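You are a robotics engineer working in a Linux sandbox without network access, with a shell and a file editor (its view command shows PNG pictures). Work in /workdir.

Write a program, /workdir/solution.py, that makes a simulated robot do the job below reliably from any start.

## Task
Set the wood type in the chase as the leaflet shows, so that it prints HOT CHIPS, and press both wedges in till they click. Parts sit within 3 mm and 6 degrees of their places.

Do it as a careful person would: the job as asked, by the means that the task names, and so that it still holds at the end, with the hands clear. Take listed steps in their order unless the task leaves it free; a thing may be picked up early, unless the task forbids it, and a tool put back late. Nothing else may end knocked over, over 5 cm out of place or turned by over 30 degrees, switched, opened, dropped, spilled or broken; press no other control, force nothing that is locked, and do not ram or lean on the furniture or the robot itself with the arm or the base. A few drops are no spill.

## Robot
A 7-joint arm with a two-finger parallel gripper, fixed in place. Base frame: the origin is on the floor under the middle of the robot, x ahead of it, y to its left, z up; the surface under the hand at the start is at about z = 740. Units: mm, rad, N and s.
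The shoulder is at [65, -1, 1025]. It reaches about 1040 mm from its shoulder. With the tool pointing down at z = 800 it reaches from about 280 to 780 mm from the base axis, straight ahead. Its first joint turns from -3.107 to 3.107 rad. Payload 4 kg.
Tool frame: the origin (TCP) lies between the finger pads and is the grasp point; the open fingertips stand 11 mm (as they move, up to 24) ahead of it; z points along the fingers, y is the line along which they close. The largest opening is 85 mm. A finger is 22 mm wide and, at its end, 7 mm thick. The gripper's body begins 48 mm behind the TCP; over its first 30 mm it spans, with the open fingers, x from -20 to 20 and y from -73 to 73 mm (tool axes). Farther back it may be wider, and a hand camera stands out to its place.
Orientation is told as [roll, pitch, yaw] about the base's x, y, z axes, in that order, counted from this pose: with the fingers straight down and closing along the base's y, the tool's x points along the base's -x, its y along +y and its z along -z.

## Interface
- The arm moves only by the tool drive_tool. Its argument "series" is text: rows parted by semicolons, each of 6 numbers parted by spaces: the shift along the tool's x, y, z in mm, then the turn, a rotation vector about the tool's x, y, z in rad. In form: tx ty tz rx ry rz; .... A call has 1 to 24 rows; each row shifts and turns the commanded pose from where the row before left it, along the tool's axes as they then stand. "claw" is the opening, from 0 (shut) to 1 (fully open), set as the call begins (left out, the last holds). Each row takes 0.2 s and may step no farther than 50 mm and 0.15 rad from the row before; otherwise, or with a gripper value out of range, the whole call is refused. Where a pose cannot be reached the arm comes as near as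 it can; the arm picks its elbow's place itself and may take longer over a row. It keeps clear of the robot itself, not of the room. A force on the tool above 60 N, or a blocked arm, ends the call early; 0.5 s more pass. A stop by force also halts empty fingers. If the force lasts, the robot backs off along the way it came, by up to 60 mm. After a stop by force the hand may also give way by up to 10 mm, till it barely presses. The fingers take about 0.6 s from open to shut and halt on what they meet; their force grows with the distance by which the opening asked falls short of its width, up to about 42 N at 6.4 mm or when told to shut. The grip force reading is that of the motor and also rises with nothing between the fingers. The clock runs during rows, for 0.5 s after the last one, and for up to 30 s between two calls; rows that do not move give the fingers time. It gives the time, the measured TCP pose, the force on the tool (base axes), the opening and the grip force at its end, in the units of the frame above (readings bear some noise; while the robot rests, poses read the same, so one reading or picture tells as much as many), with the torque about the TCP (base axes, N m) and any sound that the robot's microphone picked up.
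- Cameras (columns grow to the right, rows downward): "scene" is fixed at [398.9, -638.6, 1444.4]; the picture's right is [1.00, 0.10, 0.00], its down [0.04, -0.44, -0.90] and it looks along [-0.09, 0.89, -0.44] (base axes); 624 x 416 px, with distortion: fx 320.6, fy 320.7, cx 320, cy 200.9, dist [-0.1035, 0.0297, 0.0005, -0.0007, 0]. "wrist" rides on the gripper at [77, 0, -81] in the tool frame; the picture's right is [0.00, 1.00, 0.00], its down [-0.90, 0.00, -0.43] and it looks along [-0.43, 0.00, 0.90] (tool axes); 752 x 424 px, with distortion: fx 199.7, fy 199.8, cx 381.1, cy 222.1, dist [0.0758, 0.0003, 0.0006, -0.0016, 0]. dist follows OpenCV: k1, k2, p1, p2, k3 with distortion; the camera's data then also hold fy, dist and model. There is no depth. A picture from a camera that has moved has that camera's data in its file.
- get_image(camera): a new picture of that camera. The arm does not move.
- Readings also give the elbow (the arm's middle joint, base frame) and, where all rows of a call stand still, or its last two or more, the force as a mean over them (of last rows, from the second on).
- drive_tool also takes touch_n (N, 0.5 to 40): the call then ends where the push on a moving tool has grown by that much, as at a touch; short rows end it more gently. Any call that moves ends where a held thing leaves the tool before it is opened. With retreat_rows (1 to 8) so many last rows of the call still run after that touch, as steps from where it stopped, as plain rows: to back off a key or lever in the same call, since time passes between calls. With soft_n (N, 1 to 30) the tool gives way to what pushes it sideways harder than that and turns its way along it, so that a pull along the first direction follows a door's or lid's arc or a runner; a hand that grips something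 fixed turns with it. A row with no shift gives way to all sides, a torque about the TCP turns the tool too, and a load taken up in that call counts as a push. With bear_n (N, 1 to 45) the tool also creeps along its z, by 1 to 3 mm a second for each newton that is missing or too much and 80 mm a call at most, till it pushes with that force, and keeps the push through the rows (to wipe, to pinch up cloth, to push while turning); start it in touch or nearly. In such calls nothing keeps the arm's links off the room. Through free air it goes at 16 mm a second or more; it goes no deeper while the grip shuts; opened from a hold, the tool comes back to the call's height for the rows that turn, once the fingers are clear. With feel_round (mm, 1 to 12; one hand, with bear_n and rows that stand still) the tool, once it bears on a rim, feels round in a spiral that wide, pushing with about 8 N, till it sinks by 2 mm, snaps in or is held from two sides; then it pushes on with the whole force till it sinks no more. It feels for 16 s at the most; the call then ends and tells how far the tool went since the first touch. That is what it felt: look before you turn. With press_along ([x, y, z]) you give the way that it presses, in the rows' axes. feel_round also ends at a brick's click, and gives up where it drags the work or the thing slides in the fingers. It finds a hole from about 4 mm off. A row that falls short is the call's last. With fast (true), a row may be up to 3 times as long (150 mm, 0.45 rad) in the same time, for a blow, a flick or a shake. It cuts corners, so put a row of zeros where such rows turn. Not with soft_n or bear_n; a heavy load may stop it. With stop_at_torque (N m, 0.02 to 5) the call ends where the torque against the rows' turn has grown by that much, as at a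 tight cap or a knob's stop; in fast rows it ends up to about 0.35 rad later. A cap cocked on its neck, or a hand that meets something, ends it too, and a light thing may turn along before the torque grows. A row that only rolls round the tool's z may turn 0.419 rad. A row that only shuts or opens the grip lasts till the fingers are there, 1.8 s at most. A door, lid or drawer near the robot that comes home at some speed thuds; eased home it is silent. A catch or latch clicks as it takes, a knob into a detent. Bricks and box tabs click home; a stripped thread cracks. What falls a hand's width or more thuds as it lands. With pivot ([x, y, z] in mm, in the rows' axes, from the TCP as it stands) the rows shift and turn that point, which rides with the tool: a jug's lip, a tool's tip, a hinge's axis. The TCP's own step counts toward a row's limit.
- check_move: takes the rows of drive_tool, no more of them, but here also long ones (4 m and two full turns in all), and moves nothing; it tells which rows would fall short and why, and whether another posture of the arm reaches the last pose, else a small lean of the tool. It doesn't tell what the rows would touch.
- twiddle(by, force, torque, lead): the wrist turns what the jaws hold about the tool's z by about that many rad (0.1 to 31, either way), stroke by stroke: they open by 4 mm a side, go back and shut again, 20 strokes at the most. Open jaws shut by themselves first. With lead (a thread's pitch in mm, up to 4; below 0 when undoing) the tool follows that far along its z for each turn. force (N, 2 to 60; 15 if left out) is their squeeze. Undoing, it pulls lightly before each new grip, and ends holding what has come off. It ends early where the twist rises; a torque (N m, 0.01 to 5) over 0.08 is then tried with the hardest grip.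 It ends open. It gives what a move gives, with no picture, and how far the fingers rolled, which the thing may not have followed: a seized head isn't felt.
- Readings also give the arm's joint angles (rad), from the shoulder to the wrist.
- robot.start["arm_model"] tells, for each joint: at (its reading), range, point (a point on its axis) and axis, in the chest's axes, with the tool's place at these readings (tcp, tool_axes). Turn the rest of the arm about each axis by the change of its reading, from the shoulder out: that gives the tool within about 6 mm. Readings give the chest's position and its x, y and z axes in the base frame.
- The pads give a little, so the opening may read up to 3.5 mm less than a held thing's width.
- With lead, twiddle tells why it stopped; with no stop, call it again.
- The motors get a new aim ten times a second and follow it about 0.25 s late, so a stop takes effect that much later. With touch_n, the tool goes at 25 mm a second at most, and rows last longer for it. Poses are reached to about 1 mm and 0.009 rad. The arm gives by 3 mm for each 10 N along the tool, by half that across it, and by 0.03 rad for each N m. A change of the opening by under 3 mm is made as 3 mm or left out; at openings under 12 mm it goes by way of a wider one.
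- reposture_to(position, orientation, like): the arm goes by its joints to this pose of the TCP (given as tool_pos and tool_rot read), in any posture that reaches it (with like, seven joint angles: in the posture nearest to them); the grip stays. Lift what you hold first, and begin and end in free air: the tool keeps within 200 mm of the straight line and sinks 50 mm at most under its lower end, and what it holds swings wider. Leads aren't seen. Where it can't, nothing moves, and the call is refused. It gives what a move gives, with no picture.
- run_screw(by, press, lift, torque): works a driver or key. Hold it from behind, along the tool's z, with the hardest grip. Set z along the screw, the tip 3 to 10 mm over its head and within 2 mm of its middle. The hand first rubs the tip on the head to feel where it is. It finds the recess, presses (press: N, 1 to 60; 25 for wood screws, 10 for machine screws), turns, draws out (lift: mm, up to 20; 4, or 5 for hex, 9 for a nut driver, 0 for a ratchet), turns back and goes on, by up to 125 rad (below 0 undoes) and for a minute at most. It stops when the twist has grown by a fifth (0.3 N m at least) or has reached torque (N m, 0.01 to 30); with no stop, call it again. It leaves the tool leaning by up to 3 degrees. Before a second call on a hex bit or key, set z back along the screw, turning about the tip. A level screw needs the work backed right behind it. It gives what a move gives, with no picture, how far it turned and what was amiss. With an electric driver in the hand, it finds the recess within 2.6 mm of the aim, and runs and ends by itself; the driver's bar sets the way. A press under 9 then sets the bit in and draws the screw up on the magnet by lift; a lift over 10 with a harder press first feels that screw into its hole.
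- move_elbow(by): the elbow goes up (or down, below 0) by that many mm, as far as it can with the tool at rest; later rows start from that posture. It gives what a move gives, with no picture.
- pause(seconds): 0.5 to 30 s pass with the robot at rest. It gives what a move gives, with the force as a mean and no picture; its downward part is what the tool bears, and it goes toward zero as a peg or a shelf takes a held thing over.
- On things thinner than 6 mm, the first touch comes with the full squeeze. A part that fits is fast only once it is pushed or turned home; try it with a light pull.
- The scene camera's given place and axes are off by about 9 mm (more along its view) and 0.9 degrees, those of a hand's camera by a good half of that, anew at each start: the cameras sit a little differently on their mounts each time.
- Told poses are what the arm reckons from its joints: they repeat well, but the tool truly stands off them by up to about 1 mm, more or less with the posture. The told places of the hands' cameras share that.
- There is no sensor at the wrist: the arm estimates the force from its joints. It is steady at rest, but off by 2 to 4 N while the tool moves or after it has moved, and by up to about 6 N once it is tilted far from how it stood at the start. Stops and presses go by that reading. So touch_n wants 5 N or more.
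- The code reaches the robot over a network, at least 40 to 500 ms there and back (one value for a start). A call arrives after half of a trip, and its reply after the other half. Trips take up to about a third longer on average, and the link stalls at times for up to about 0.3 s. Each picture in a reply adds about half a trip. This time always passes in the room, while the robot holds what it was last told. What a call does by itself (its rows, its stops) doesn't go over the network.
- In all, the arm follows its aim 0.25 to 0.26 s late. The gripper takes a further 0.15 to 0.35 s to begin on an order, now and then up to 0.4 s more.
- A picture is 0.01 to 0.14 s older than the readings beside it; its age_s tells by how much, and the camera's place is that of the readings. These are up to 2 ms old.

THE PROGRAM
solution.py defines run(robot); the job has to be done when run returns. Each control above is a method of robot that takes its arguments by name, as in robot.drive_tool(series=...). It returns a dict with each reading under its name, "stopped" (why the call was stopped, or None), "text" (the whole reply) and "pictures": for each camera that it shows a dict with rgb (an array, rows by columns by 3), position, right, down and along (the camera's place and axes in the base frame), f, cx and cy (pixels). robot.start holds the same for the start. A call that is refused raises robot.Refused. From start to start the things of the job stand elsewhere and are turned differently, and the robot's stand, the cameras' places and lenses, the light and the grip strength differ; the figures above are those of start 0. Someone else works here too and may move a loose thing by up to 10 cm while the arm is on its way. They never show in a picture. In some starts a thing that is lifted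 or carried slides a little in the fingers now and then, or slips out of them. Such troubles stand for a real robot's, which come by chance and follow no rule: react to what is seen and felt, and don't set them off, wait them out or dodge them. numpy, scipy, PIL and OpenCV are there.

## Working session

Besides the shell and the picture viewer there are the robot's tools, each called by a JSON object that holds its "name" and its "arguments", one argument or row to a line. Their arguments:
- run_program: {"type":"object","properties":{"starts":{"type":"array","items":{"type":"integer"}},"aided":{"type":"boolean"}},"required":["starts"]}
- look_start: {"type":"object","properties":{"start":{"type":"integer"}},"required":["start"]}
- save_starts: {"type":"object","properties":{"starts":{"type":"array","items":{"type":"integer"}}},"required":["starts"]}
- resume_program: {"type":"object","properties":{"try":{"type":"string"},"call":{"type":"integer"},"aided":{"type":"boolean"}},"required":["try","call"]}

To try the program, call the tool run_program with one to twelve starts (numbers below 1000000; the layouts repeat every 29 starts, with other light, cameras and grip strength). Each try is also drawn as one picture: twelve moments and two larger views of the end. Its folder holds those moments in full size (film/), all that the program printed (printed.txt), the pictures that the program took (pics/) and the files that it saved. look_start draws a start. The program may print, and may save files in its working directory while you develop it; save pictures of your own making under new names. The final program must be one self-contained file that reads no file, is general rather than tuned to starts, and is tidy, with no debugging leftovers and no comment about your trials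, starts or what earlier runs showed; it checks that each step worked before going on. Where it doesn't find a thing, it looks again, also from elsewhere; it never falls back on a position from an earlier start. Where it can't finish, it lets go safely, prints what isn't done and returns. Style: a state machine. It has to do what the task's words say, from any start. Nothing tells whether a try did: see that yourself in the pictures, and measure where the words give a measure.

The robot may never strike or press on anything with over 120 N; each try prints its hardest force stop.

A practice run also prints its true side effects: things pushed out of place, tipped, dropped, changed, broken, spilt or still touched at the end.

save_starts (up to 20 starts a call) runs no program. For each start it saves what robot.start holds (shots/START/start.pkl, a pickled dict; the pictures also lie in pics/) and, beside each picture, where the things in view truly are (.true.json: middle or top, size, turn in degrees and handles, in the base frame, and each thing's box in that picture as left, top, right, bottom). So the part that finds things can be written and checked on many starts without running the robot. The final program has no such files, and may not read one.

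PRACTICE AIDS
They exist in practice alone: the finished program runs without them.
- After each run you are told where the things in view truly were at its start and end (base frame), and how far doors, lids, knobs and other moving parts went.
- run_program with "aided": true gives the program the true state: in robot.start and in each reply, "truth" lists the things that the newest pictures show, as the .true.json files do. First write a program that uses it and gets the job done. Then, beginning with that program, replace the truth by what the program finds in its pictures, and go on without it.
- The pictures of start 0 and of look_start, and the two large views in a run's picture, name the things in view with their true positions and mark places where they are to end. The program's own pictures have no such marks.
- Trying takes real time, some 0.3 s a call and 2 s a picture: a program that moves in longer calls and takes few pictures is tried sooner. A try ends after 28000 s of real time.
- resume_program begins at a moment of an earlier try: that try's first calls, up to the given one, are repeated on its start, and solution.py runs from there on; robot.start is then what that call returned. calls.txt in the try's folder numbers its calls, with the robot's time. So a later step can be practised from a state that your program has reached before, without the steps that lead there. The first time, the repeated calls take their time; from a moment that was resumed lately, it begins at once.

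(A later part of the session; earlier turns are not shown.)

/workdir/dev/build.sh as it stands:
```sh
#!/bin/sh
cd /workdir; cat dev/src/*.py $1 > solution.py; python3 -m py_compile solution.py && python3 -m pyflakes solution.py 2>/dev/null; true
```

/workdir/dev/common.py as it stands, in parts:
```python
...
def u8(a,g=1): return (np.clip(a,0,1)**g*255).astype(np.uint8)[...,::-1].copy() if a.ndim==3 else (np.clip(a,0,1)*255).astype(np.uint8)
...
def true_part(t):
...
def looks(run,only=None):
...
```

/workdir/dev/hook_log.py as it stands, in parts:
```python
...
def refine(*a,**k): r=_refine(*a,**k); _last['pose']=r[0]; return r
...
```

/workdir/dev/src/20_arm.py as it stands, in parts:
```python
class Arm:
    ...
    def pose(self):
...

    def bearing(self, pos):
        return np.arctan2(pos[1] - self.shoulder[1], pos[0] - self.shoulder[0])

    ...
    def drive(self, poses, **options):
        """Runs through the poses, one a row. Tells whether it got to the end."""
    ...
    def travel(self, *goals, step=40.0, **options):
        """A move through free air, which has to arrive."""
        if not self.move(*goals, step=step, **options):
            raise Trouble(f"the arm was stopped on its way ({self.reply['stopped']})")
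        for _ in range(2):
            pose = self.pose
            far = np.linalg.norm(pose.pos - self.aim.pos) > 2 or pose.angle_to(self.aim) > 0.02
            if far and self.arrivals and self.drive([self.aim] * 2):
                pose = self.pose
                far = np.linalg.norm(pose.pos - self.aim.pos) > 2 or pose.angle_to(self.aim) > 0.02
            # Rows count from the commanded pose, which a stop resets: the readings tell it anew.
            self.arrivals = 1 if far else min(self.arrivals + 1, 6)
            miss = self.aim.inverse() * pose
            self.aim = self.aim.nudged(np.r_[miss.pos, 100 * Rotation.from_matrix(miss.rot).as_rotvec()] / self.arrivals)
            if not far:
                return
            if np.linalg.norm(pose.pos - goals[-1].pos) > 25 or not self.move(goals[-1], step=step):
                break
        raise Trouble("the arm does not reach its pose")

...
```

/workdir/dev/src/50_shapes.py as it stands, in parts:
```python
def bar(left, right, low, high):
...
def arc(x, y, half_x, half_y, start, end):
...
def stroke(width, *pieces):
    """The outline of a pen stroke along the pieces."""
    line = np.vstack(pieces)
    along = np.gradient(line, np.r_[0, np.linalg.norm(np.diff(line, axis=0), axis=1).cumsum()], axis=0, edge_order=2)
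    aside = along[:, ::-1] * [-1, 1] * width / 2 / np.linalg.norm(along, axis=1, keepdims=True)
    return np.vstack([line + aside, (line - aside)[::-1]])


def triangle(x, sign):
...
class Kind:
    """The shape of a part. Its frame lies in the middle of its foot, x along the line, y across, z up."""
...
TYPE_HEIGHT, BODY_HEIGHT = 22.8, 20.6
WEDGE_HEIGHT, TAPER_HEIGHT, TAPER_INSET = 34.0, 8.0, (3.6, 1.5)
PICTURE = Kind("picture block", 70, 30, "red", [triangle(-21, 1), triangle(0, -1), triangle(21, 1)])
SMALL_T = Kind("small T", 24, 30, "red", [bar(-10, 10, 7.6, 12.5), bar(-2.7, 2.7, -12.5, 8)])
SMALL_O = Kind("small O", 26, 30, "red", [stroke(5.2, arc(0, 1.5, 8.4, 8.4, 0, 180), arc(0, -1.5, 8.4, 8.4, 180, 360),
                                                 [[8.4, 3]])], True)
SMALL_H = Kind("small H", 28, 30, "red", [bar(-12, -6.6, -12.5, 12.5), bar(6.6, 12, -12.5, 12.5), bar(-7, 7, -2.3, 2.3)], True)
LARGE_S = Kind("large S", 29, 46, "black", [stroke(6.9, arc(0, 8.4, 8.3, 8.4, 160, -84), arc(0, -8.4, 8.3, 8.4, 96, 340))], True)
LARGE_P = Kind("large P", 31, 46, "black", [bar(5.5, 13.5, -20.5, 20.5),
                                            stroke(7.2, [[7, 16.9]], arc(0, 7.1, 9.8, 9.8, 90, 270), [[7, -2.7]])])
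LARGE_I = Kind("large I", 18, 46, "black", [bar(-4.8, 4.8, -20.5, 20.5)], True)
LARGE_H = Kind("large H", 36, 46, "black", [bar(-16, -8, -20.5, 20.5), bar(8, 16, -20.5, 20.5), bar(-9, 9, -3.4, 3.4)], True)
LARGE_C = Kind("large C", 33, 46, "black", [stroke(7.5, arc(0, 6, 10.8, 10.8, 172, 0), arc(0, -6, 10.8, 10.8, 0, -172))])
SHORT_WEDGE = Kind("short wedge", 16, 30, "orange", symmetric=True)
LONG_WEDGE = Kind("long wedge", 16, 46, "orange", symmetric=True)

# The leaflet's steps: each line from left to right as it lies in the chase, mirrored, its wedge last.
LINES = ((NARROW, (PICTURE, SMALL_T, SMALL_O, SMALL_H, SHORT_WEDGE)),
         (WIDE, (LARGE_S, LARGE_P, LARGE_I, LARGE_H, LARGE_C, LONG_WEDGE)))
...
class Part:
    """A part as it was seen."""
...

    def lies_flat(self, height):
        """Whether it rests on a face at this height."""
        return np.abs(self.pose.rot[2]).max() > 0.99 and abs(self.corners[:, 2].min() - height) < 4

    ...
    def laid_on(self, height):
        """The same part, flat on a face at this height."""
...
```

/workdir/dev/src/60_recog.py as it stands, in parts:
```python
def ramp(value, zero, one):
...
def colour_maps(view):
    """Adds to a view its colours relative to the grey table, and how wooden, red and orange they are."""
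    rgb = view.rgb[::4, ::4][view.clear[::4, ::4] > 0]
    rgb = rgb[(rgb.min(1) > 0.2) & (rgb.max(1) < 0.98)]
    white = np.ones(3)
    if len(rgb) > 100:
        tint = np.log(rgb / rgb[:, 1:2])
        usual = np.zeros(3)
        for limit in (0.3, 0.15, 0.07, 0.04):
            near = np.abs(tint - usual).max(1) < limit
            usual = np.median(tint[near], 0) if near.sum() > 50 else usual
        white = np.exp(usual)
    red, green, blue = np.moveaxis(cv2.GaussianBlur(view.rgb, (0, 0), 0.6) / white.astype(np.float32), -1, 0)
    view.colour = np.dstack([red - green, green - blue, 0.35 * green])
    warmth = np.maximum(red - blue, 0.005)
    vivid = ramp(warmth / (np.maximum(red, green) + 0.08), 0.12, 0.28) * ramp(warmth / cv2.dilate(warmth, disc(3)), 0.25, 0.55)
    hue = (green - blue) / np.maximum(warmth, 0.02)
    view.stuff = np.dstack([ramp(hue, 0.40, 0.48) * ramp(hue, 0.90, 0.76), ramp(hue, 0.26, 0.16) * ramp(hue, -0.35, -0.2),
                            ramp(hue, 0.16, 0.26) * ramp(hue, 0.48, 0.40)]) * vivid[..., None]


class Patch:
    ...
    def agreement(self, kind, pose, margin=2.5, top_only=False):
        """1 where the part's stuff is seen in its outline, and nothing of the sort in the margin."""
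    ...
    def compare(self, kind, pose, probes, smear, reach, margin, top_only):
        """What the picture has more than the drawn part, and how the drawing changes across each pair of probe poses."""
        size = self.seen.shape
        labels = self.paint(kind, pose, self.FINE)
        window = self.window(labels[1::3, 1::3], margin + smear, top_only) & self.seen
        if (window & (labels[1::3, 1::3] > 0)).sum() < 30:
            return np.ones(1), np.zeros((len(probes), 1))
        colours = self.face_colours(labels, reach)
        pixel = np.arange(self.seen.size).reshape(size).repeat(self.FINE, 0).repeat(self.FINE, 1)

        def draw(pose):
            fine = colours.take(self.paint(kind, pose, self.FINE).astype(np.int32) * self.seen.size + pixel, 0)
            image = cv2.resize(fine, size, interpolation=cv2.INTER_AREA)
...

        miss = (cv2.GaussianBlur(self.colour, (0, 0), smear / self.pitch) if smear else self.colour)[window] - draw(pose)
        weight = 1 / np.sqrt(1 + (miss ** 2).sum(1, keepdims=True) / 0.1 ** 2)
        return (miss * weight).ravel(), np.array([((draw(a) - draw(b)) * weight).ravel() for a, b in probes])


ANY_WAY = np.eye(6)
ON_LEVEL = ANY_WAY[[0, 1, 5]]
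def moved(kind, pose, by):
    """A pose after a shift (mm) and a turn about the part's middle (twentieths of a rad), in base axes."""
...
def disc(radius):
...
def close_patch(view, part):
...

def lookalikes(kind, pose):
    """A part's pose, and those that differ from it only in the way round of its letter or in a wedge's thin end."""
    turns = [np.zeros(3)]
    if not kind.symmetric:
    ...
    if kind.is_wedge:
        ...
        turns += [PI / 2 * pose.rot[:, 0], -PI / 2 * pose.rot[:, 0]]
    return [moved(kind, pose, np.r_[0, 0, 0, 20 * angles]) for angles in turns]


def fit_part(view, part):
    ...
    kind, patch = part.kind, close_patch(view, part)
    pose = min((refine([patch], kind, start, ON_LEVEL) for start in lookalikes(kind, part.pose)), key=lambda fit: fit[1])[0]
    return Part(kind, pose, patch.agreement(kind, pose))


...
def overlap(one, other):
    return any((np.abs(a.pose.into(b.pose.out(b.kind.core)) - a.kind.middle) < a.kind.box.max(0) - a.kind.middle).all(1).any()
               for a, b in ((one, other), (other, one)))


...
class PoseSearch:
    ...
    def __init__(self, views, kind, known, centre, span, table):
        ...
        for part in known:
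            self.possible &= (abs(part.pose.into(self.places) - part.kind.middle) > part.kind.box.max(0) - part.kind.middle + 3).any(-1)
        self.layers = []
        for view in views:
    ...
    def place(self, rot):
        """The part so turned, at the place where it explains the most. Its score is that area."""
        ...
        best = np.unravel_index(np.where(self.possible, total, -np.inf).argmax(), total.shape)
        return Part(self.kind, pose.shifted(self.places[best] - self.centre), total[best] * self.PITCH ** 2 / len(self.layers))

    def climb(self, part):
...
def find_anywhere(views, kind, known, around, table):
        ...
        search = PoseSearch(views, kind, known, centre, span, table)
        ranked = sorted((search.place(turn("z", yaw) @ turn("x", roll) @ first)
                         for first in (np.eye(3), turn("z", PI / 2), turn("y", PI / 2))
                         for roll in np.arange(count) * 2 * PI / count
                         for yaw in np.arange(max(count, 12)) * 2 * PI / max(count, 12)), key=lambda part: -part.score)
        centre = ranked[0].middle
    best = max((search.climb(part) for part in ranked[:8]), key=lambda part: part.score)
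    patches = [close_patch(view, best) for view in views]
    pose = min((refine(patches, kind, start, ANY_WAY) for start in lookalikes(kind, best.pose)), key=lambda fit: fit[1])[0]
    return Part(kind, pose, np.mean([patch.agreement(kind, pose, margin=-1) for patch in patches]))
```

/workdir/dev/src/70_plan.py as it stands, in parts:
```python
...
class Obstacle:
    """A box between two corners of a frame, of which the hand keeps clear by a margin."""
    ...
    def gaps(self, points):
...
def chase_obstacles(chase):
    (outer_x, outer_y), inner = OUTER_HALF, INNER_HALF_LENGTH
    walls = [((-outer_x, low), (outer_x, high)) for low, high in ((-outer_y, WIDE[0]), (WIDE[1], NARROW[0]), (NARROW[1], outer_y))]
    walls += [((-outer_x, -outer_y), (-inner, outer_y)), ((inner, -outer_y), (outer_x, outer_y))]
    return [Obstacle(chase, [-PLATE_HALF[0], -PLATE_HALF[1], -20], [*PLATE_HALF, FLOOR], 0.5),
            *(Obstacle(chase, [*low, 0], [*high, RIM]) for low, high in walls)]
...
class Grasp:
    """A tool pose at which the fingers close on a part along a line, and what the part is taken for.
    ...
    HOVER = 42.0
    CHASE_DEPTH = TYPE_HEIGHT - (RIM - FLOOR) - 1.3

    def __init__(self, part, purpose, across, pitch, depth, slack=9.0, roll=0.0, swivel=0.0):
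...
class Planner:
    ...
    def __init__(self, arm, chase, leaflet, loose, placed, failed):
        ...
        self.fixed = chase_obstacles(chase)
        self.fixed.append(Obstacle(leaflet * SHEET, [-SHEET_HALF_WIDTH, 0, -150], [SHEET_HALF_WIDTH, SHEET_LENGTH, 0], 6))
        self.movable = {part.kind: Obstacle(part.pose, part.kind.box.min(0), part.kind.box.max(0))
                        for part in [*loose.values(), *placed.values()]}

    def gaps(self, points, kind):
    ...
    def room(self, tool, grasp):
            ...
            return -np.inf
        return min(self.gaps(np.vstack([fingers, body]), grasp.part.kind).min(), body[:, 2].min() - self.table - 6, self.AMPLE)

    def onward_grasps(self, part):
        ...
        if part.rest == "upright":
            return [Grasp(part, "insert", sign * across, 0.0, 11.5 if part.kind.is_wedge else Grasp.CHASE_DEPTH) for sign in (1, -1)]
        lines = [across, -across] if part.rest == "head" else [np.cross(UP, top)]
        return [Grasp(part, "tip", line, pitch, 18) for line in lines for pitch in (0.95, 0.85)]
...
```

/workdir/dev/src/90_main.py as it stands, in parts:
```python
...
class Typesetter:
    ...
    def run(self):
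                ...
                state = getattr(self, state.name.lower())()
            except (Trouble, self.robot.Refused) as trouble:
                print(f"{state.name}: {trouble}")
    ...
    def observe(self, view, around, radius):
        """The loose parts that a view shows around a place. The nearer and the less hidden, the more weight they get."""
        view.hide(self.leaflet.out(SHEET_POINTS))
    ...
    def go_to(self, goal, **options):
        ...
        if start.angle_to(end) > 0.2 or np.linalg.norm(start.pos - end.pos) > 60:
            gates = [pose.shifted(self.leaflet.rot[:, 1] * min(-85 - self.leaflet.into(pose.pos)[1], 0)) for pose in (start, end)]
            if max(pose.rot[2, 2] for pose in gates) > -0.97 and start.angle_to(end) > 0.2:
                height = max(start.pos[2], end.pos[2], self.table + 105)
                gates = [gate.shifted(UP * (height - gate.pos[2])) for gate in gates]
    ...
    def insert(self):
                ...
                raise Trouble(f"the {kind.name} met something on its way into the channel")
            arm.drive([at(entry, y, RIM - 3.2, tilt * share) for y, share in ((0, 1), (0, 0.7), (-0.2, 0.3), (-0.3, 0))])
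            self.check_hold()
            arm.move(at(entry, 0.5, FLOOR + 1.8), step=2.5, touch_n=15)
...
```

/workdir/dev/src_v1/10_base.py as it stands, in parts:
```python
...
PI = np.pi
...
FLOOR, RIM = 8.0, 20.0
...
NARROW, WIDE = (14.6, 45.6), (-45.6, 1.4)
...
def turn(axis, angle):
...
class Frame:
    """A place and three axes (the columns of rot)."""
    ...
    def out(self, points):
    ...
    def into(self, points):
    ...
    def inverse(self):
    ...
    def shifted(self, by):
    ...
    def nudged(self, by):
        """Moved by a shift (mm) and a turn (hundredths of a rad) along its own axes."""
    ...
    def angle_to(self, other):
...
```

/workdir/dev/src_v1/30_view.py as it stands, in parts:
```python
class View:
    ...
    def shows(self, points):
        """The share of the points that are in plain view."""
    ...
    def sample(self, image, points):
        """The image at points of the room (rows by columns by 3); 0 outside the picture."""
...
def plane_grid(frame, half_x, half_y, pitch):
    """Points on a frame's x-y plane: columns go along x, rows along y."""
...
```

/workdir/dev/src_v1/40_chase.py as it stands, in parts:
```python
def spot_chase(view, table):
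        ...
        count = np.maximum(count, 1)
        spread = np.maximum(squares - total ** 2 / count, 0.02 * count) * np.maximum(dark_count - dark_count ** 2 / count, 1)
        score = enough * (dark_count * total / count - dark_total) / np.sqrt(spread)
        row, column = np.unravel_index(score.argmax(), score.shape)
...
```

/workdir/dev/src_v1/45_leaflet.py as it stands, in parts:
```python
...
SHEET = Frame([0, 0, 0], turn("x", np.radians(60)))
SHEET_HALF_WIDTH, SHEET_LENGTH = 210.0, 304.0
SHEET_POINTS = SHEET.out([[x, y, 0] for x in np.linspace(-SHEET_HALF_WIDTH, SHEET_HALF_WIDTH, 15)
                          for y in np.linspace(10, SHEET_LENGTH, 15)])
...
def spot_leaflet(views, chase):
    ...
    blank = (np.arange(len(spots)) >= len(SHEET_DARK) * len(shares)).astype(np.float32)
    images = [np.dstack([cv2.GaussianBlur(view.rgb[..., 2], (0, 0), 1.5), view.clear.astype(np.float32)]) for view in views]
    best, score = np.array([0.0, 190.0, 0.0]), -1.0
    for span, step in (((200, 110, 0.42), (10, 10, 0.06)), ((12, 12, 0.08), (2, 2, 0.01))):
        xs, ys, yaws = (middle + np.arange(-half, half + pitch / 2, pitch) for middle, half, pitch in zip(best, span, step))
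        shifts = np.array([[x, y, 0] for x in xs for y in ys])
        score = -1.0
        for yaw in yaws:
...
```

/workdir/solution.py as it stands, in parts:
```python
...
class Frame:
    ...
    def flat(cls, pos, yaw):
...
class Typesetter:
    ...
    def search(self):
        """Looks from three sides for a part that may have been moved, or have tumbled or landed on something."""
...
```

View /workdir/runs/016_start3/film.png

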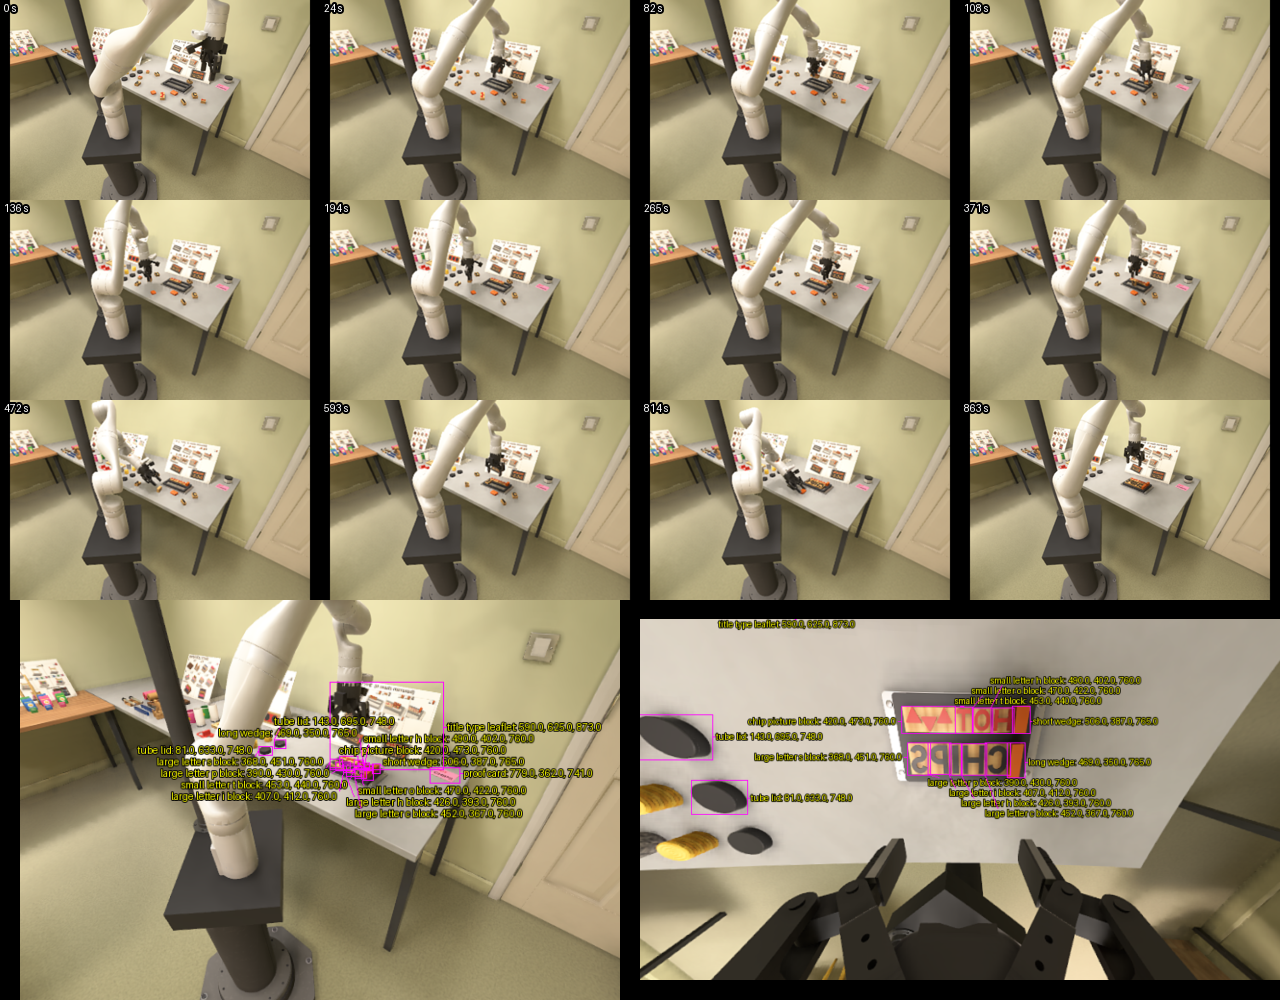

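```bash
cd /workdir/dev; cat > t35.py <<'E'
from common import *
acc=[]
for run in ('016_start3','016_start6','016_start27'):
    V,T=looks(run); L=next(v.leaflet for v in V if v.leaflet)
    g=plane_grid(L*SHEET*Frame([0,150,0]),215,155,0.45)[::-1]
    best=max(V,key=lambda v:v.shows(L.out(SHEET_POINTS))*1000/np.linalg.norm(v.camera.pos-g[340,470]))
    acc.append(u8(best.sample(best.rgb,g))); print(best.n,best.state)
cv2.imwrite('m1.png',acc[0])
E
python3 t35.py; ls ../pics | head
```

```text
38 survey
38 survey
137 locate
```

View /workdir/dev/m1.png

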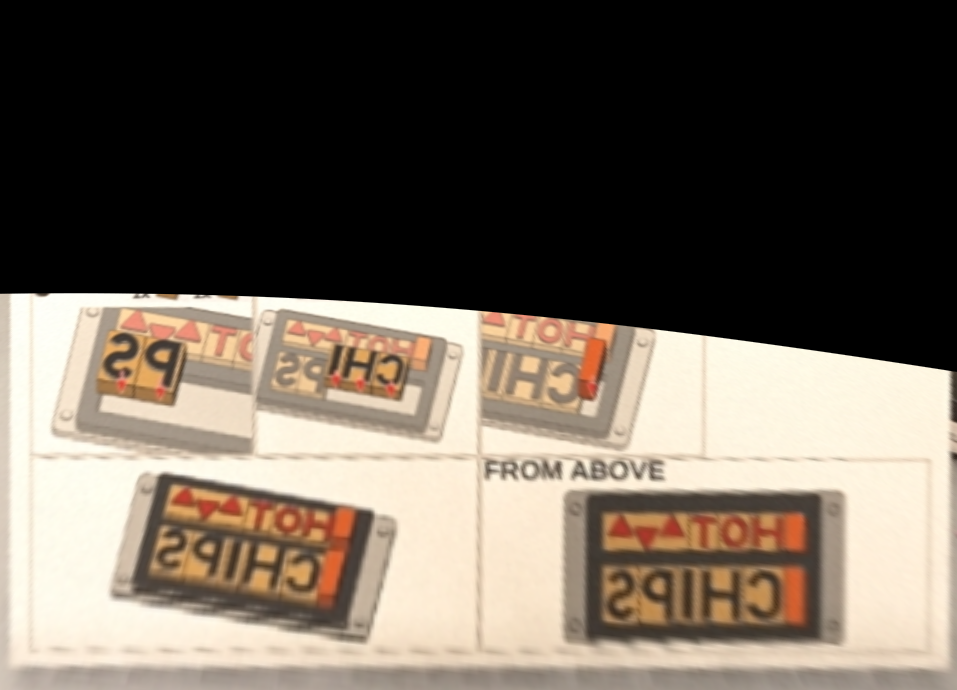

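```bash
cd /workdir/dev; cat > t36.py <<'E'
from common import *
acc={}
for d in sorted(glob.glob('../runs/01*')):
    s=int(d.split('start')[-1])%29
    if s in acc: continue
    try:
        J=[json.loads(l) for l in open(d+'/looks.jsonl')]; L=Frame.flat(*next(j['leaflet'] for j in J if j['leaflet']))
        V,T=looks(d.split('/')[-1]+'/../'+d.split('/')[-1],lambda s:s['state']=='survey')
    except Exception as e: print(d,e); continue
    g=plane_grid(L*SHEET*Frame([100,52,0]),70,40,0.8)[::-1]
    best=max(V,key=lambda v:v.shows(g[::10,::10].reshape(-1,3))*1000/np.linalg.norm(v.camera.pos-g[50,87]))
    acc[s]=u8(best.sample(best.rgb,g))
ims=[acc[k] for k in sorted(acc)]; ims+=[ims[0]*0]*(-len(ims)%6); print(sorted(acc))
cv2.imwrite('m1.png',np.vstack([np.hstack(ims[i:i+6]) for i in range(0,len(ims),6)]))
E
python3 t36.py; cd ..; dev/build.sh; python3 -m pyflakes solution.py; python3 - <<'E'
import ast,re,collections
s=open('/workdir/solution.py').read(); t=ast.parse(s)
names=collections.Counter(re.findall(r'[A-Za-z_]\w*',s))
print('once:',[n for n,c in names.items() if c==1 and re.search(rf'(def |class |^|self\.|import |, ){n}\b\s*(\(|=|,|$)',s,re.M) and re.search(rf'(def {n}\b|^\s*{n} =|self\.{n} =|import.*\b{n}\b)',s,re.M)])
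print('long',[(i+1,len(l)) for i,l in enumerate(s.split('\n')) if len(l)>120]); print(len(s.split('\n')))
E
```

```text
[0, 1, 2, 3, 4, 5, 6, 7, 8, 9, 10, 11, 12, 13, 14, 15, 16, 17, 18, 19, 20, 21, 22, 23, 24, 25, 26, 27, 28]
once: ['__mul__', 'find_chase', 'calibrate', 'survey', 'choose', 'locate', 'pick', 'set_down', 'check', 'press', 'review', 'recover', 'give_up']
long [(191, 121), (305, 125), (383, 124), (386, 124), (457, 127), (458, 129), (462, 125), (463, 121), (529, 127), (531, 122), (620, 121), (634, 121), (731, 124), (748, 126), (776, 136), (800, 127), (823, 123), (866, 131), (922, 122), (935, 127), (943, 133), (1125, 121), (1211, 130), (1456, 121)]
1558
python3.13: No module named pyflakes
```

View /workdir/dev/m1.png

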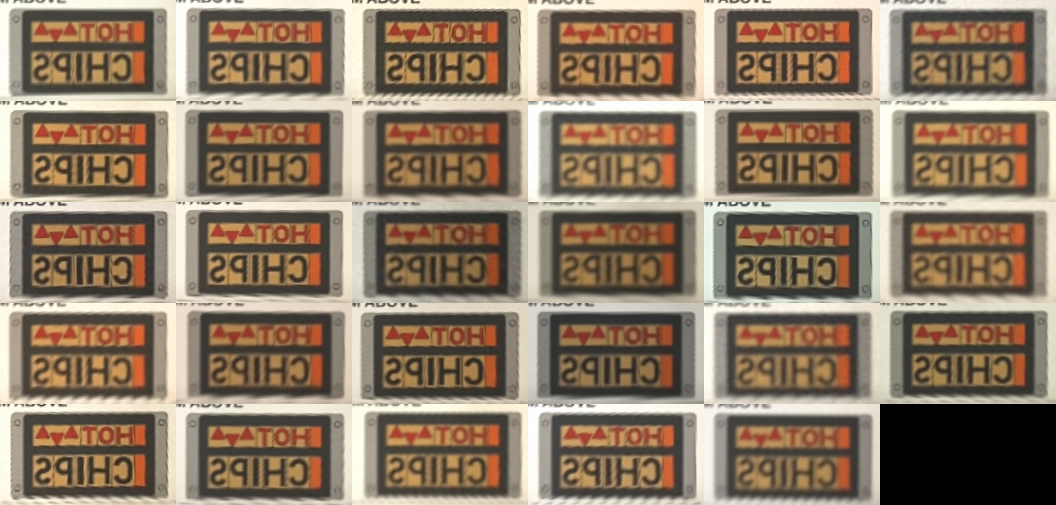

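```bash
cd /workdir/dev; cat > t37.py <<'E'
from common import *
import multiprocessing as mp
KS=[SMALL_O,SMALL_H,LARGE_S,LARGE_I,LARGE_H]
def work(d):
    n=d.split('/')[-1]; out=[]
    V,T=looks(n+'/../'+n,lambda s:s['state']=='locate' and s['kind'] in [k.name for k in KS])
    for v in V:
        k=v.kind; t=v.truth.get(k)
        if not t or t['tilt']>2: continue
        p=true_part(t).laid_on(v.chase.pos[2])
        if np.linalg.norm(p.middle-v.camera.pos)>190: continue
        patch=close_patch(v,p); pose=refine([patch],k,p.pose,ON_LEVEL)[0]
        if patch.agreement(k,pose)<.8: continue
        def cut(f,hx,hy):
            g=plane_grid(pose*f,hx,hy,.25)[::-1]; return v.sample(v.rgb,g)
        top=cut(Frame([0,0,TYPE_HEIGHT]),22,27); eye=pose.into(v.camera.pos); sides={}
        for i,a in enumerate((0,PI/2,PI,-PI/2)):
            f=Frame.flat([0,0,0],a); h=(k.depth if i%2==0 else k.width)/2
            if f.into(eye)[1]<-h-35: sides[i]=cut(f*Frame([0,-h,10],turn('x',PI/2)),22,12)
        out.append((k.name,top,sides))
    return out
R=[r for o in mp.Pool(2).map(work,sorted(glob.glob('../runs/01*')),1) for r in o]
cols=[]
for k in KS:
    r=[x for x in R if x[0]==k.name]; m=np.mean([x[1] for x in r],0); print(k.name,len(r),[sum(i in x[2] for x in r) for i in range(4)])
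    S=[np.mean([x[2][i] for x in r if i in x[2]] or [np.zeros((97,177,3))],0) for i in range(4)]
    cols.append(np.vstack([m,.5+3*(m-m[::-1,::-1]),*S]))
cv2.imwrite('m1.png',u8(np.hstack(cols)))
E
python3 t37.py
```

```text
small O 45 [5, 22, 2, 16]
small H 46 [3, 21, 1, 18]
large S 37 [2, 16, 1, 18]
large I 34 [1, 10, 0, 20]
large H 39 [1, 25, 1, 10]
```

View /workdir/dev/m1.png

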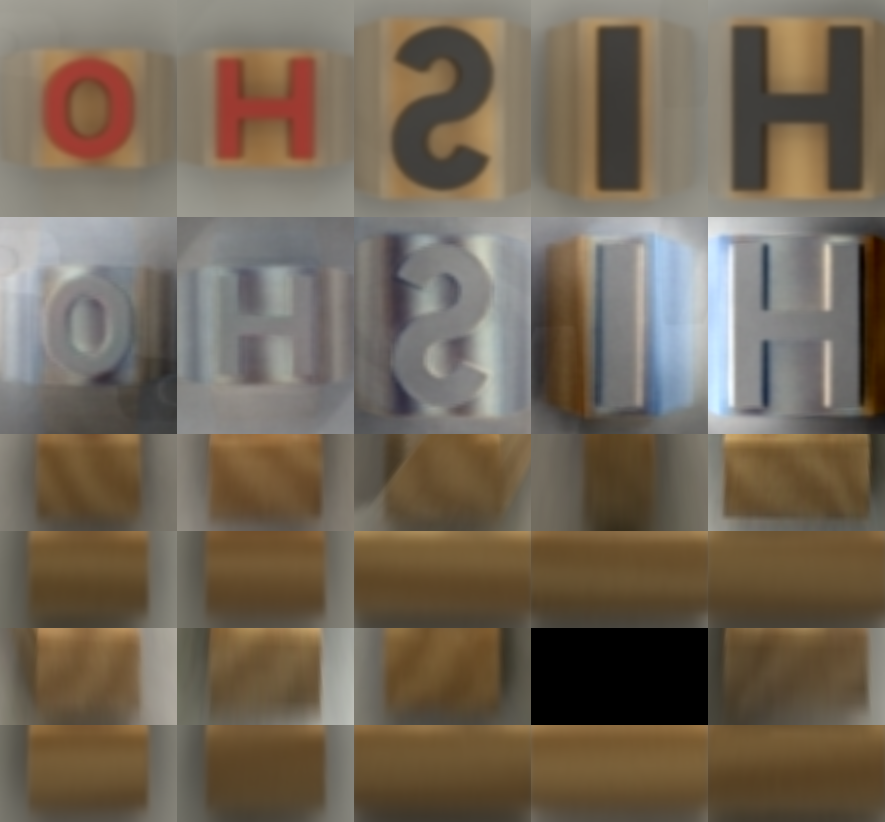

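```bash
cd /workdir/dev; cp -r src src_v2; python3 - <<'E'
import glob
def sub(f,*pairs):
    p=glob.glob(f'src/{f}*')[0]; s=open(p).read()
    for a,b in pairs:
        assert s.count(a)==1,(f,a,s.count(a)); s=s.replace(a,b)
    open(p,'w').write(s)
sub('20',('''            self.aim = self.aim.nudged(np.r_[miss.pos, 100 * Rotation.from_matrix(miss.rot).as_rotvec()] / self.arrivals)
''','''            miss = np.r_[miss.pos, 100 * Rotation.from_matrix(miss.rot).as_rotvec()]
            self.aim = self.aim.nudged(miss / self.arrivals)
'''),
('''        for _ in range(2):
            pose = self.pose
            far = np.linalg.norm(pose.pos - self.aim.pos) > 2 or pose.angle_to(self.aim) > 0.02
            if far and self.arrivals and self.drive([self.aim] * 2):
                pose = self.pose
                far = np.linalg.norm(pose.pos - self.aim.pos) > 2 or pose.angle_to(self.aim) > 0.02
''','''        for _ in range(2):
            far = self.is_off_aim()
            if far and self.arrivals and self.drive([self.aim] * 2):
                far = self.is_off_aim()
'''),
("            miss = self.aim.inverse() * pose\n","            miss = self.aim.inverse() * self.pose\n"),
("            if np.linalg.norm(pose.pos - goals[-1].pos) > 25","            if np.linalg.norm(self.pose.pos - goals[-1].pos) > 25"),
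('''    def bearing(self, pos):''','''    def is_off_aim(self):
        return np.linalg.norm(self.pose.pos - self.aim.pos) > 2 or self.pose.angle_to(self.aim) > 0.02

    def bearing(self, pos):'''))
sub('40',('''        spread = np.maximum(squares - total ** 2 / count, 0.02 * count) * np.maximum(dark_count - dark_count ** 2 / count, 1)
''','''        spread = (np.maximum(squares - total ** 2 / count, 0.02 * count)
                  * np.maximum(dark_count - dark_count ** 2 / count, 1))
'''))
sub('45',('''    images = [np.dstack([cv2.GaussianBlur(view.rgb[..., 2], (0, 0), 1.5), view.clear.astype(np.float32)]) for view in views]
''','''    images = [np.dstack([cv2.GaussianBlur(view.rgb[..., 2], (0, 0), 1.5), view.clear.astype(np.float32)])
              for view in views]
'''),('''        xs, ys, yaws = (middle + np.arange(-half, half + pitch / 2, pitch) for middle, half, pitch in zip(best, span, step))
''','''        xs, ys, yaws = (middle + np.arange(-half, half + pitch / 2, pitch)
                        for middle, half, pitch in zip(best, span, step))
'''))
p='src/50_shapes.py'; s=open(p).read(); a=s.index('PICTURE = Kind('); b=s.index('SHORT_WEDGE = Kind')
s=s[:a]+'''PICTURE = Kind("picture block", 70, 30, "red", [triangle(-21, 1), triangle(0, -1), triangle(21, 1)])
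SMALL_T = Kind("small T", 24, 30, "red", [bar(-10, 10, 7.6, 12.5), bar(-2.7, 2.7, -12.5, 8)])
SMALL_O = Kind("small O", 26, 30, "red", symmetric=True,
               glyph=[stroke(5.2, arc(0, 1.5, 8.4, 8.4, 0, 180), arc(0, -1.5, 8.4, 8.4, 180, 360), [[8.4, 3]])])
SMALL_H = Kind("small H", 28, 30, "red", symmetric=True,
               glyph=[bar(-12, -6.6, -12.5, 12.5), bar(6.6, 12, -12.5, 12.5), bar(-7, 7, -2.3, 2.3)])
LARGE_S = Kind("large S", 29, 46, "black", symmetric=True,
               glyph=[stroke(6.9, arc(0, 8.4, 8.3, 8.4, 160, -84), arc(0, -8.4, 8.3, 8.4, 96, 340))])
LARGE_P = Kind("large P", 31, 46, "black", [bar(5.5, 13.5, -20.5, 20.5),
                                            stroke(7.2, [[7, 16.9]], arc(0, 7.1, 9.8, 9.8, 90, 270), [[7, -2.7]])])
LARGE_I = Kind("large I", 18, 46, "black", symmetric=True, glyph=[bar(-4.8, 4.8, -20.5, 20.5)])
LARGE_H = Kind("large H", 36, 46, "black", symmetric=True,
               glyph=[bar(-16, -8, -20.5, 20.5), bar(8, 16, -20.5, 20.5), bar(-9, 9, -3.4, 3.4)])
LARGE_C = Kind("large C", 33, 46, "black",
               glyph=[stroke(7.5, arc(0, 6, 10.8, 10.8, 172, 0), arc(0, -6, 10.8, 10.8, 0, -172))])
'''+s[b:]
open(p,'w').write(s)
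sub('50',('''    along = np.gradient(line, np.r_[0, np.linalg.norm(np.diff(line, axis=0), axis=1).cumsum()], axis=0, edge_order=2)
''','''    lengths = np.r_[0, np.linalg.norm(np.diff(line, axis=0), axis=1).cumsum()]
    along = np.gradient(line, lengths, axis=0, edge_order=2)
'''))
sub('60',('''    vivid = ramp(warmth / (np.maximum(red, green) + 0.08), 0.12, 0.28) * ramp(warmth / cv2.dilate(warmth, disc(3)), 0.25, 0.55)
''','''    vivid = (ramp(warmth / (np.maximum(red, green) + 0.08), 0.12, 0.28)
             * ramp(warmth / cv2.dilate(warmth, disc(3)), 0.25, 0.55))
'''),('''    view.stuff = np.dstack([ramp(hue, 0.40, 0.48) * ramp(hue, 0.90, 0.76), ramp(hue, 0.26, 0.16) * ramp(hue, -0.35, -0.2),
''','''    view.stuff = np.dstack([ramp(hue, 0.40, 0.48) * ramp(hue, 0.90, 0.76),
                            ramp(hue, 0.26, 0.16) * ramp(hue, -0.35, -0.2),
'''),('''"""What the picture has more than the drawn part, and how the drawing changes across each pair of probe poses."""''',
'''"""What the picture has more than the drawn part, and how the drawing changes across each pair of probes."""'''),
('''        miss = (cv2.GaussianBlur(self.colour, (0, 0), smear / self.pitch) if smear else self.colour)[window] - draw(pose)
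''','''        colour = cv2.GaussianBlur(self.colour, (0, 0), smear / self.pitch) if smear else self.colour
        miss = colour[window] - draw(pose)
'''),('''    pose = min((refine([patch], kind, start, ON_LEVEL) for start in lookalikes(kind, part.pose)), key=lambda fit: fit[1])[0]
''','''    pose = best_lookalike([patch], kind, part.pose, ON_LEVEL)
'''),('''    pose = min((refine(patches, kind, start, ANY_WAY) for start in lookalikes(kind, best.pose)), key=lambda fit: fit[1])[0]
''','''    pose = best_lookalike(patches, kind, best.pose, ANY_WAY)
'''),('''def lookalikes(kind, pose):
    """A part's pose, and those that differ from it only in the way round of its letter or in a wedge's thin end."""
''','''def best_lookalike(patches, kind, pose, freedoms):
    """Fits a pose, and those that differ only in the way round of a letter or in a wedge's thin end. Gives the best."""
'''),('''    return [moved(kind, pose, np.r_[0, 0, 0, 20 * angles]) for angles in turns]
''','''    fits = [refine(patches, kind, moved(kind, pose, np.r_[0, 0, 0, 20 * angles]), freedoms) for angles in turns]
    return min(fits, key=lambda fit: fit[1])[0]
'''),('''    return any((np.abs(a.pose.into(b.pose.out(b.kind.core)) - a.kind.middle) < a.kind.box.max(0) - a.kind.middle).all(1).any()
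               for a, b in ((one, other), (other, one)))
''','''    return any(a.contains(b.pose.out(b.kind.core)).any() for a, b in ((one, other), (other, one)))
'''),('''            self.possible &= (abs(part.pose.into(self.places) - part.kind.middle) > part.kind.box.max(0) - part.kind.middle + 3).any(-1)
''','''            self.possible &= ~part.contains(self.places, margin=3)
'''),('''        return Part(self.kind, pose.shifted(self.places[best] - self.centre), total[best] * self.PITCH ** 2 / len(self.layers))
''','''        area = total[best] * self.PITCH ** 2 / len(self.layers)
        return Part(self.kind, pose.shifted(self.places[best] - self.centre), area)
'''),('''        ranked = sorted((search.place(turn("z", yaw) @ turn("x", roll) @ first)
                         for first in (np.eye(3), turn("z", PI / 2), turn("y", PI / 2))
                         for roll in np.arange(count) * 2 * PI / count
                         for yaw in np.arange(max(count, 12)) * 2 * PI / max(count, 12)), key=lambda part: -part.score)
''','''        turns = [turn("z", yaw) @ turn("x", roll) @ first
                 for first in (np.eye(3), turn("z", PI / 2), turn("y", PI / 2))
                 for roll in np.arange(count) * 2 * PI / count
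                 for yaw in np.arange(max(count, 12)) * 2 * PI / max(count, 12)]
        ranked = sorted(map(search.place, turns), key=lambda part: -part.score)
'''))
sub('50',('''    def lies_flat(self, height):''','''    def contains(self, points, margin=0.0):
        half = self.kind.box.max(0) - self.kind.middle
        return (np.abs(self.pose.into(points) - self.kind.middle) < half + margin).all(-1)

    def lies_flat(self, height):'''))
sub('70',('''    walls = [((-outer_x, low), (outer_x, high)) for low, high in ((-outer_y, WIDE[0]), (WIDE[1], NARROW[0]), (NARROW[1], outer_y))]
''','''    walls = [((-outer_x, low), (outer_x, high))
             for low, high in ((-outer_y, WIDE[0]), (WIDE[1], NARROW[0]), (NARROW[1], outer_y))]
'''),('''        self.fixed.append(Obstacle(leaflet * SHEET, [-SHEET_HALF_WIDTH, 0, -150], [SHEET_HALF_WIDTH, SHEET_LENGTH, 0], 6))
''','''        self.fixed.append(Obstacle(leaflet * SHEET, [-SHEET_HALF_WIDTH, 0, -150], [SHEET_HALF_WIDTH, SHEET_LENGTH, 0],
                                   margin=6))
'''),('''        return min(self.gaps(np.vstack([fingers, body]), grasp.part.kind).min(), body[:, 2].min() - self.table - 6, self.AMPLE)
''','''        gap = self.gaps(np.vstack([fingers, body]), grasp.part.kind).min()
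        return min(gap, body[:, 2].min() - self.table - 6, self.AMPLE)
'''),('''            return [Grasp(part, "insert", sign * across, 0.0, 11.5 if part.kind.is_wedge else Grasp.CHASE_DEPTH) for sign in (1, -1)]
''','''            depth = Grasp.WEDGE_DEPTH if part.kind.is_wedge else Grasp.CHASE_DEPTH
            return [Grasp(part, "insert", sign * across, 0.0, depth) for sign in (1, -1)]
'''),('''    CHASE_DEPTH = TYPE_HEIGHT - (RIM - FLOOR) - 1.3
''','''    CHASE_DEPTH, WEDGE_DEPTH = TYPE_HEIGHT - (RIM - FLOOR) - 1.3, 11.5
'''))
sub('90',('''            except (Trouble, self.robot.Refused) as trouble:''','''            except (Trouble, self.robot.Refused, ValueError, cv2.error) as trouble:'''),
('''        """The loose parts that a view shows around a place. The nearer and the less hidden, the more weight they get."""''',
'''        """The loose parts that a view shows around a place. The nearer and less hidden, the more weight they get."""'''),
('''            gates = [pose.shifted(self.leaflet.rot[:, 1] * min(-85 - self.leaflet.into(pose.pos)[1], 0)) for pose in (start, end)]
''','''            gates = [pose.shifted(self.leaflet.rot[:, 1] * min(-85 - self.leaflet.into(pose.pos)[1], 0))
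                     for pose in (start, end)]
'''),('''            arm.drive([at(entry, y, RIM - 3.2, tilt * share) for y, share in ((0, 1), (0, 0.7), (-0.2, 0.3), (-0.3, 0))])
''','''            righting = ((0, tilt), (0, 0.7 * tilt), (-0.2, 0.3 * tilt), (-0.3, 0))
            arm.drive([at(entry, y, RIM - 3.2, angle) for y, angle in righting])
'''))
E
cd ..; dev/build.sh; awk 'length>120{print FILENAME":"FNR": "$0}' dev/src/*.py; grep -n "lookalikes" dev/src/*.py dev/hook_log.py; cd dev; time python3 mc.py 12 2>&1 | cut -c1-200 | head -8
```

```text
348 none 1 <-1 1 <1.5 1 maxtime 1.5 rolled 1 shallow 1
-99 12 large H [-256, 268] 965 -118 [] 1.5
1.6 17 small O [-260, 140] 784 5 [('s', 0.45, 0.0, 19.8), ('i', 0.0, 0.0, 12.2)] 0.1
1.8 12 large H [-268, 250] 952 -100 [('s', 1.05, -0.2, 6.6), ('i', 0.0, 0.0, 12.2)] 0.7
1.9 0 short wedge [31, -146] 458 284 [('t', 0.85, 0.0, 19.8), ('i', 0.0, -0.0, 13.9)] 0.1
1.9 0 short wedge [42, -174] 429 311 [('t', 0.85, 0.0, 19.8), ('i', 0.0, -0.0, 13.9)] 0.1
1.9 27 short wedge [-214, 129] 806 51 [('t', 0.85, 0.0, 19.8), ('i', 0.0, -0.0, 13.9)] 0.1
2.2 19 picture block [61, 90] 652 52 [('i', 0.0, 0.0, 12.2)] 0.0
real	0m15.455s
user	0m30.042s
sys	0m0.140s
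```

```bash
cd /workdir; dev/build.sh dev/hook_log.py; cat > dev/verify.py <<'E'
import sys,re,numpy as np
# reads the "truly, at the end" lines pasted or saved; checks the spacing along the lines
E
ls runs/016_start3; cat runs/016_start3/printed.txt | head
```

```text
calls.txt
film
film.png
log.txt
looks.jsonl
pics
printed.txt
solution.py
texts.txt
INSERT: the small H is not in the grip as it should be
INSERT: the arm was stopped on its way (stopped in row 10: the held thing left the tool; the commanded pose is now the measured one)
SET_DOWN: the arm was stopped on its way (stopped in row 9: the held thing left the tool; the commanded pose is now the measured one)
INSERT: the arm was stopped on its way (stopped in row 9: the held thing left the tool; the commanded pose is now the measured one)
SET_DOWN: the long wedge has slipped out
The type is set and both wedges have clicked.
```

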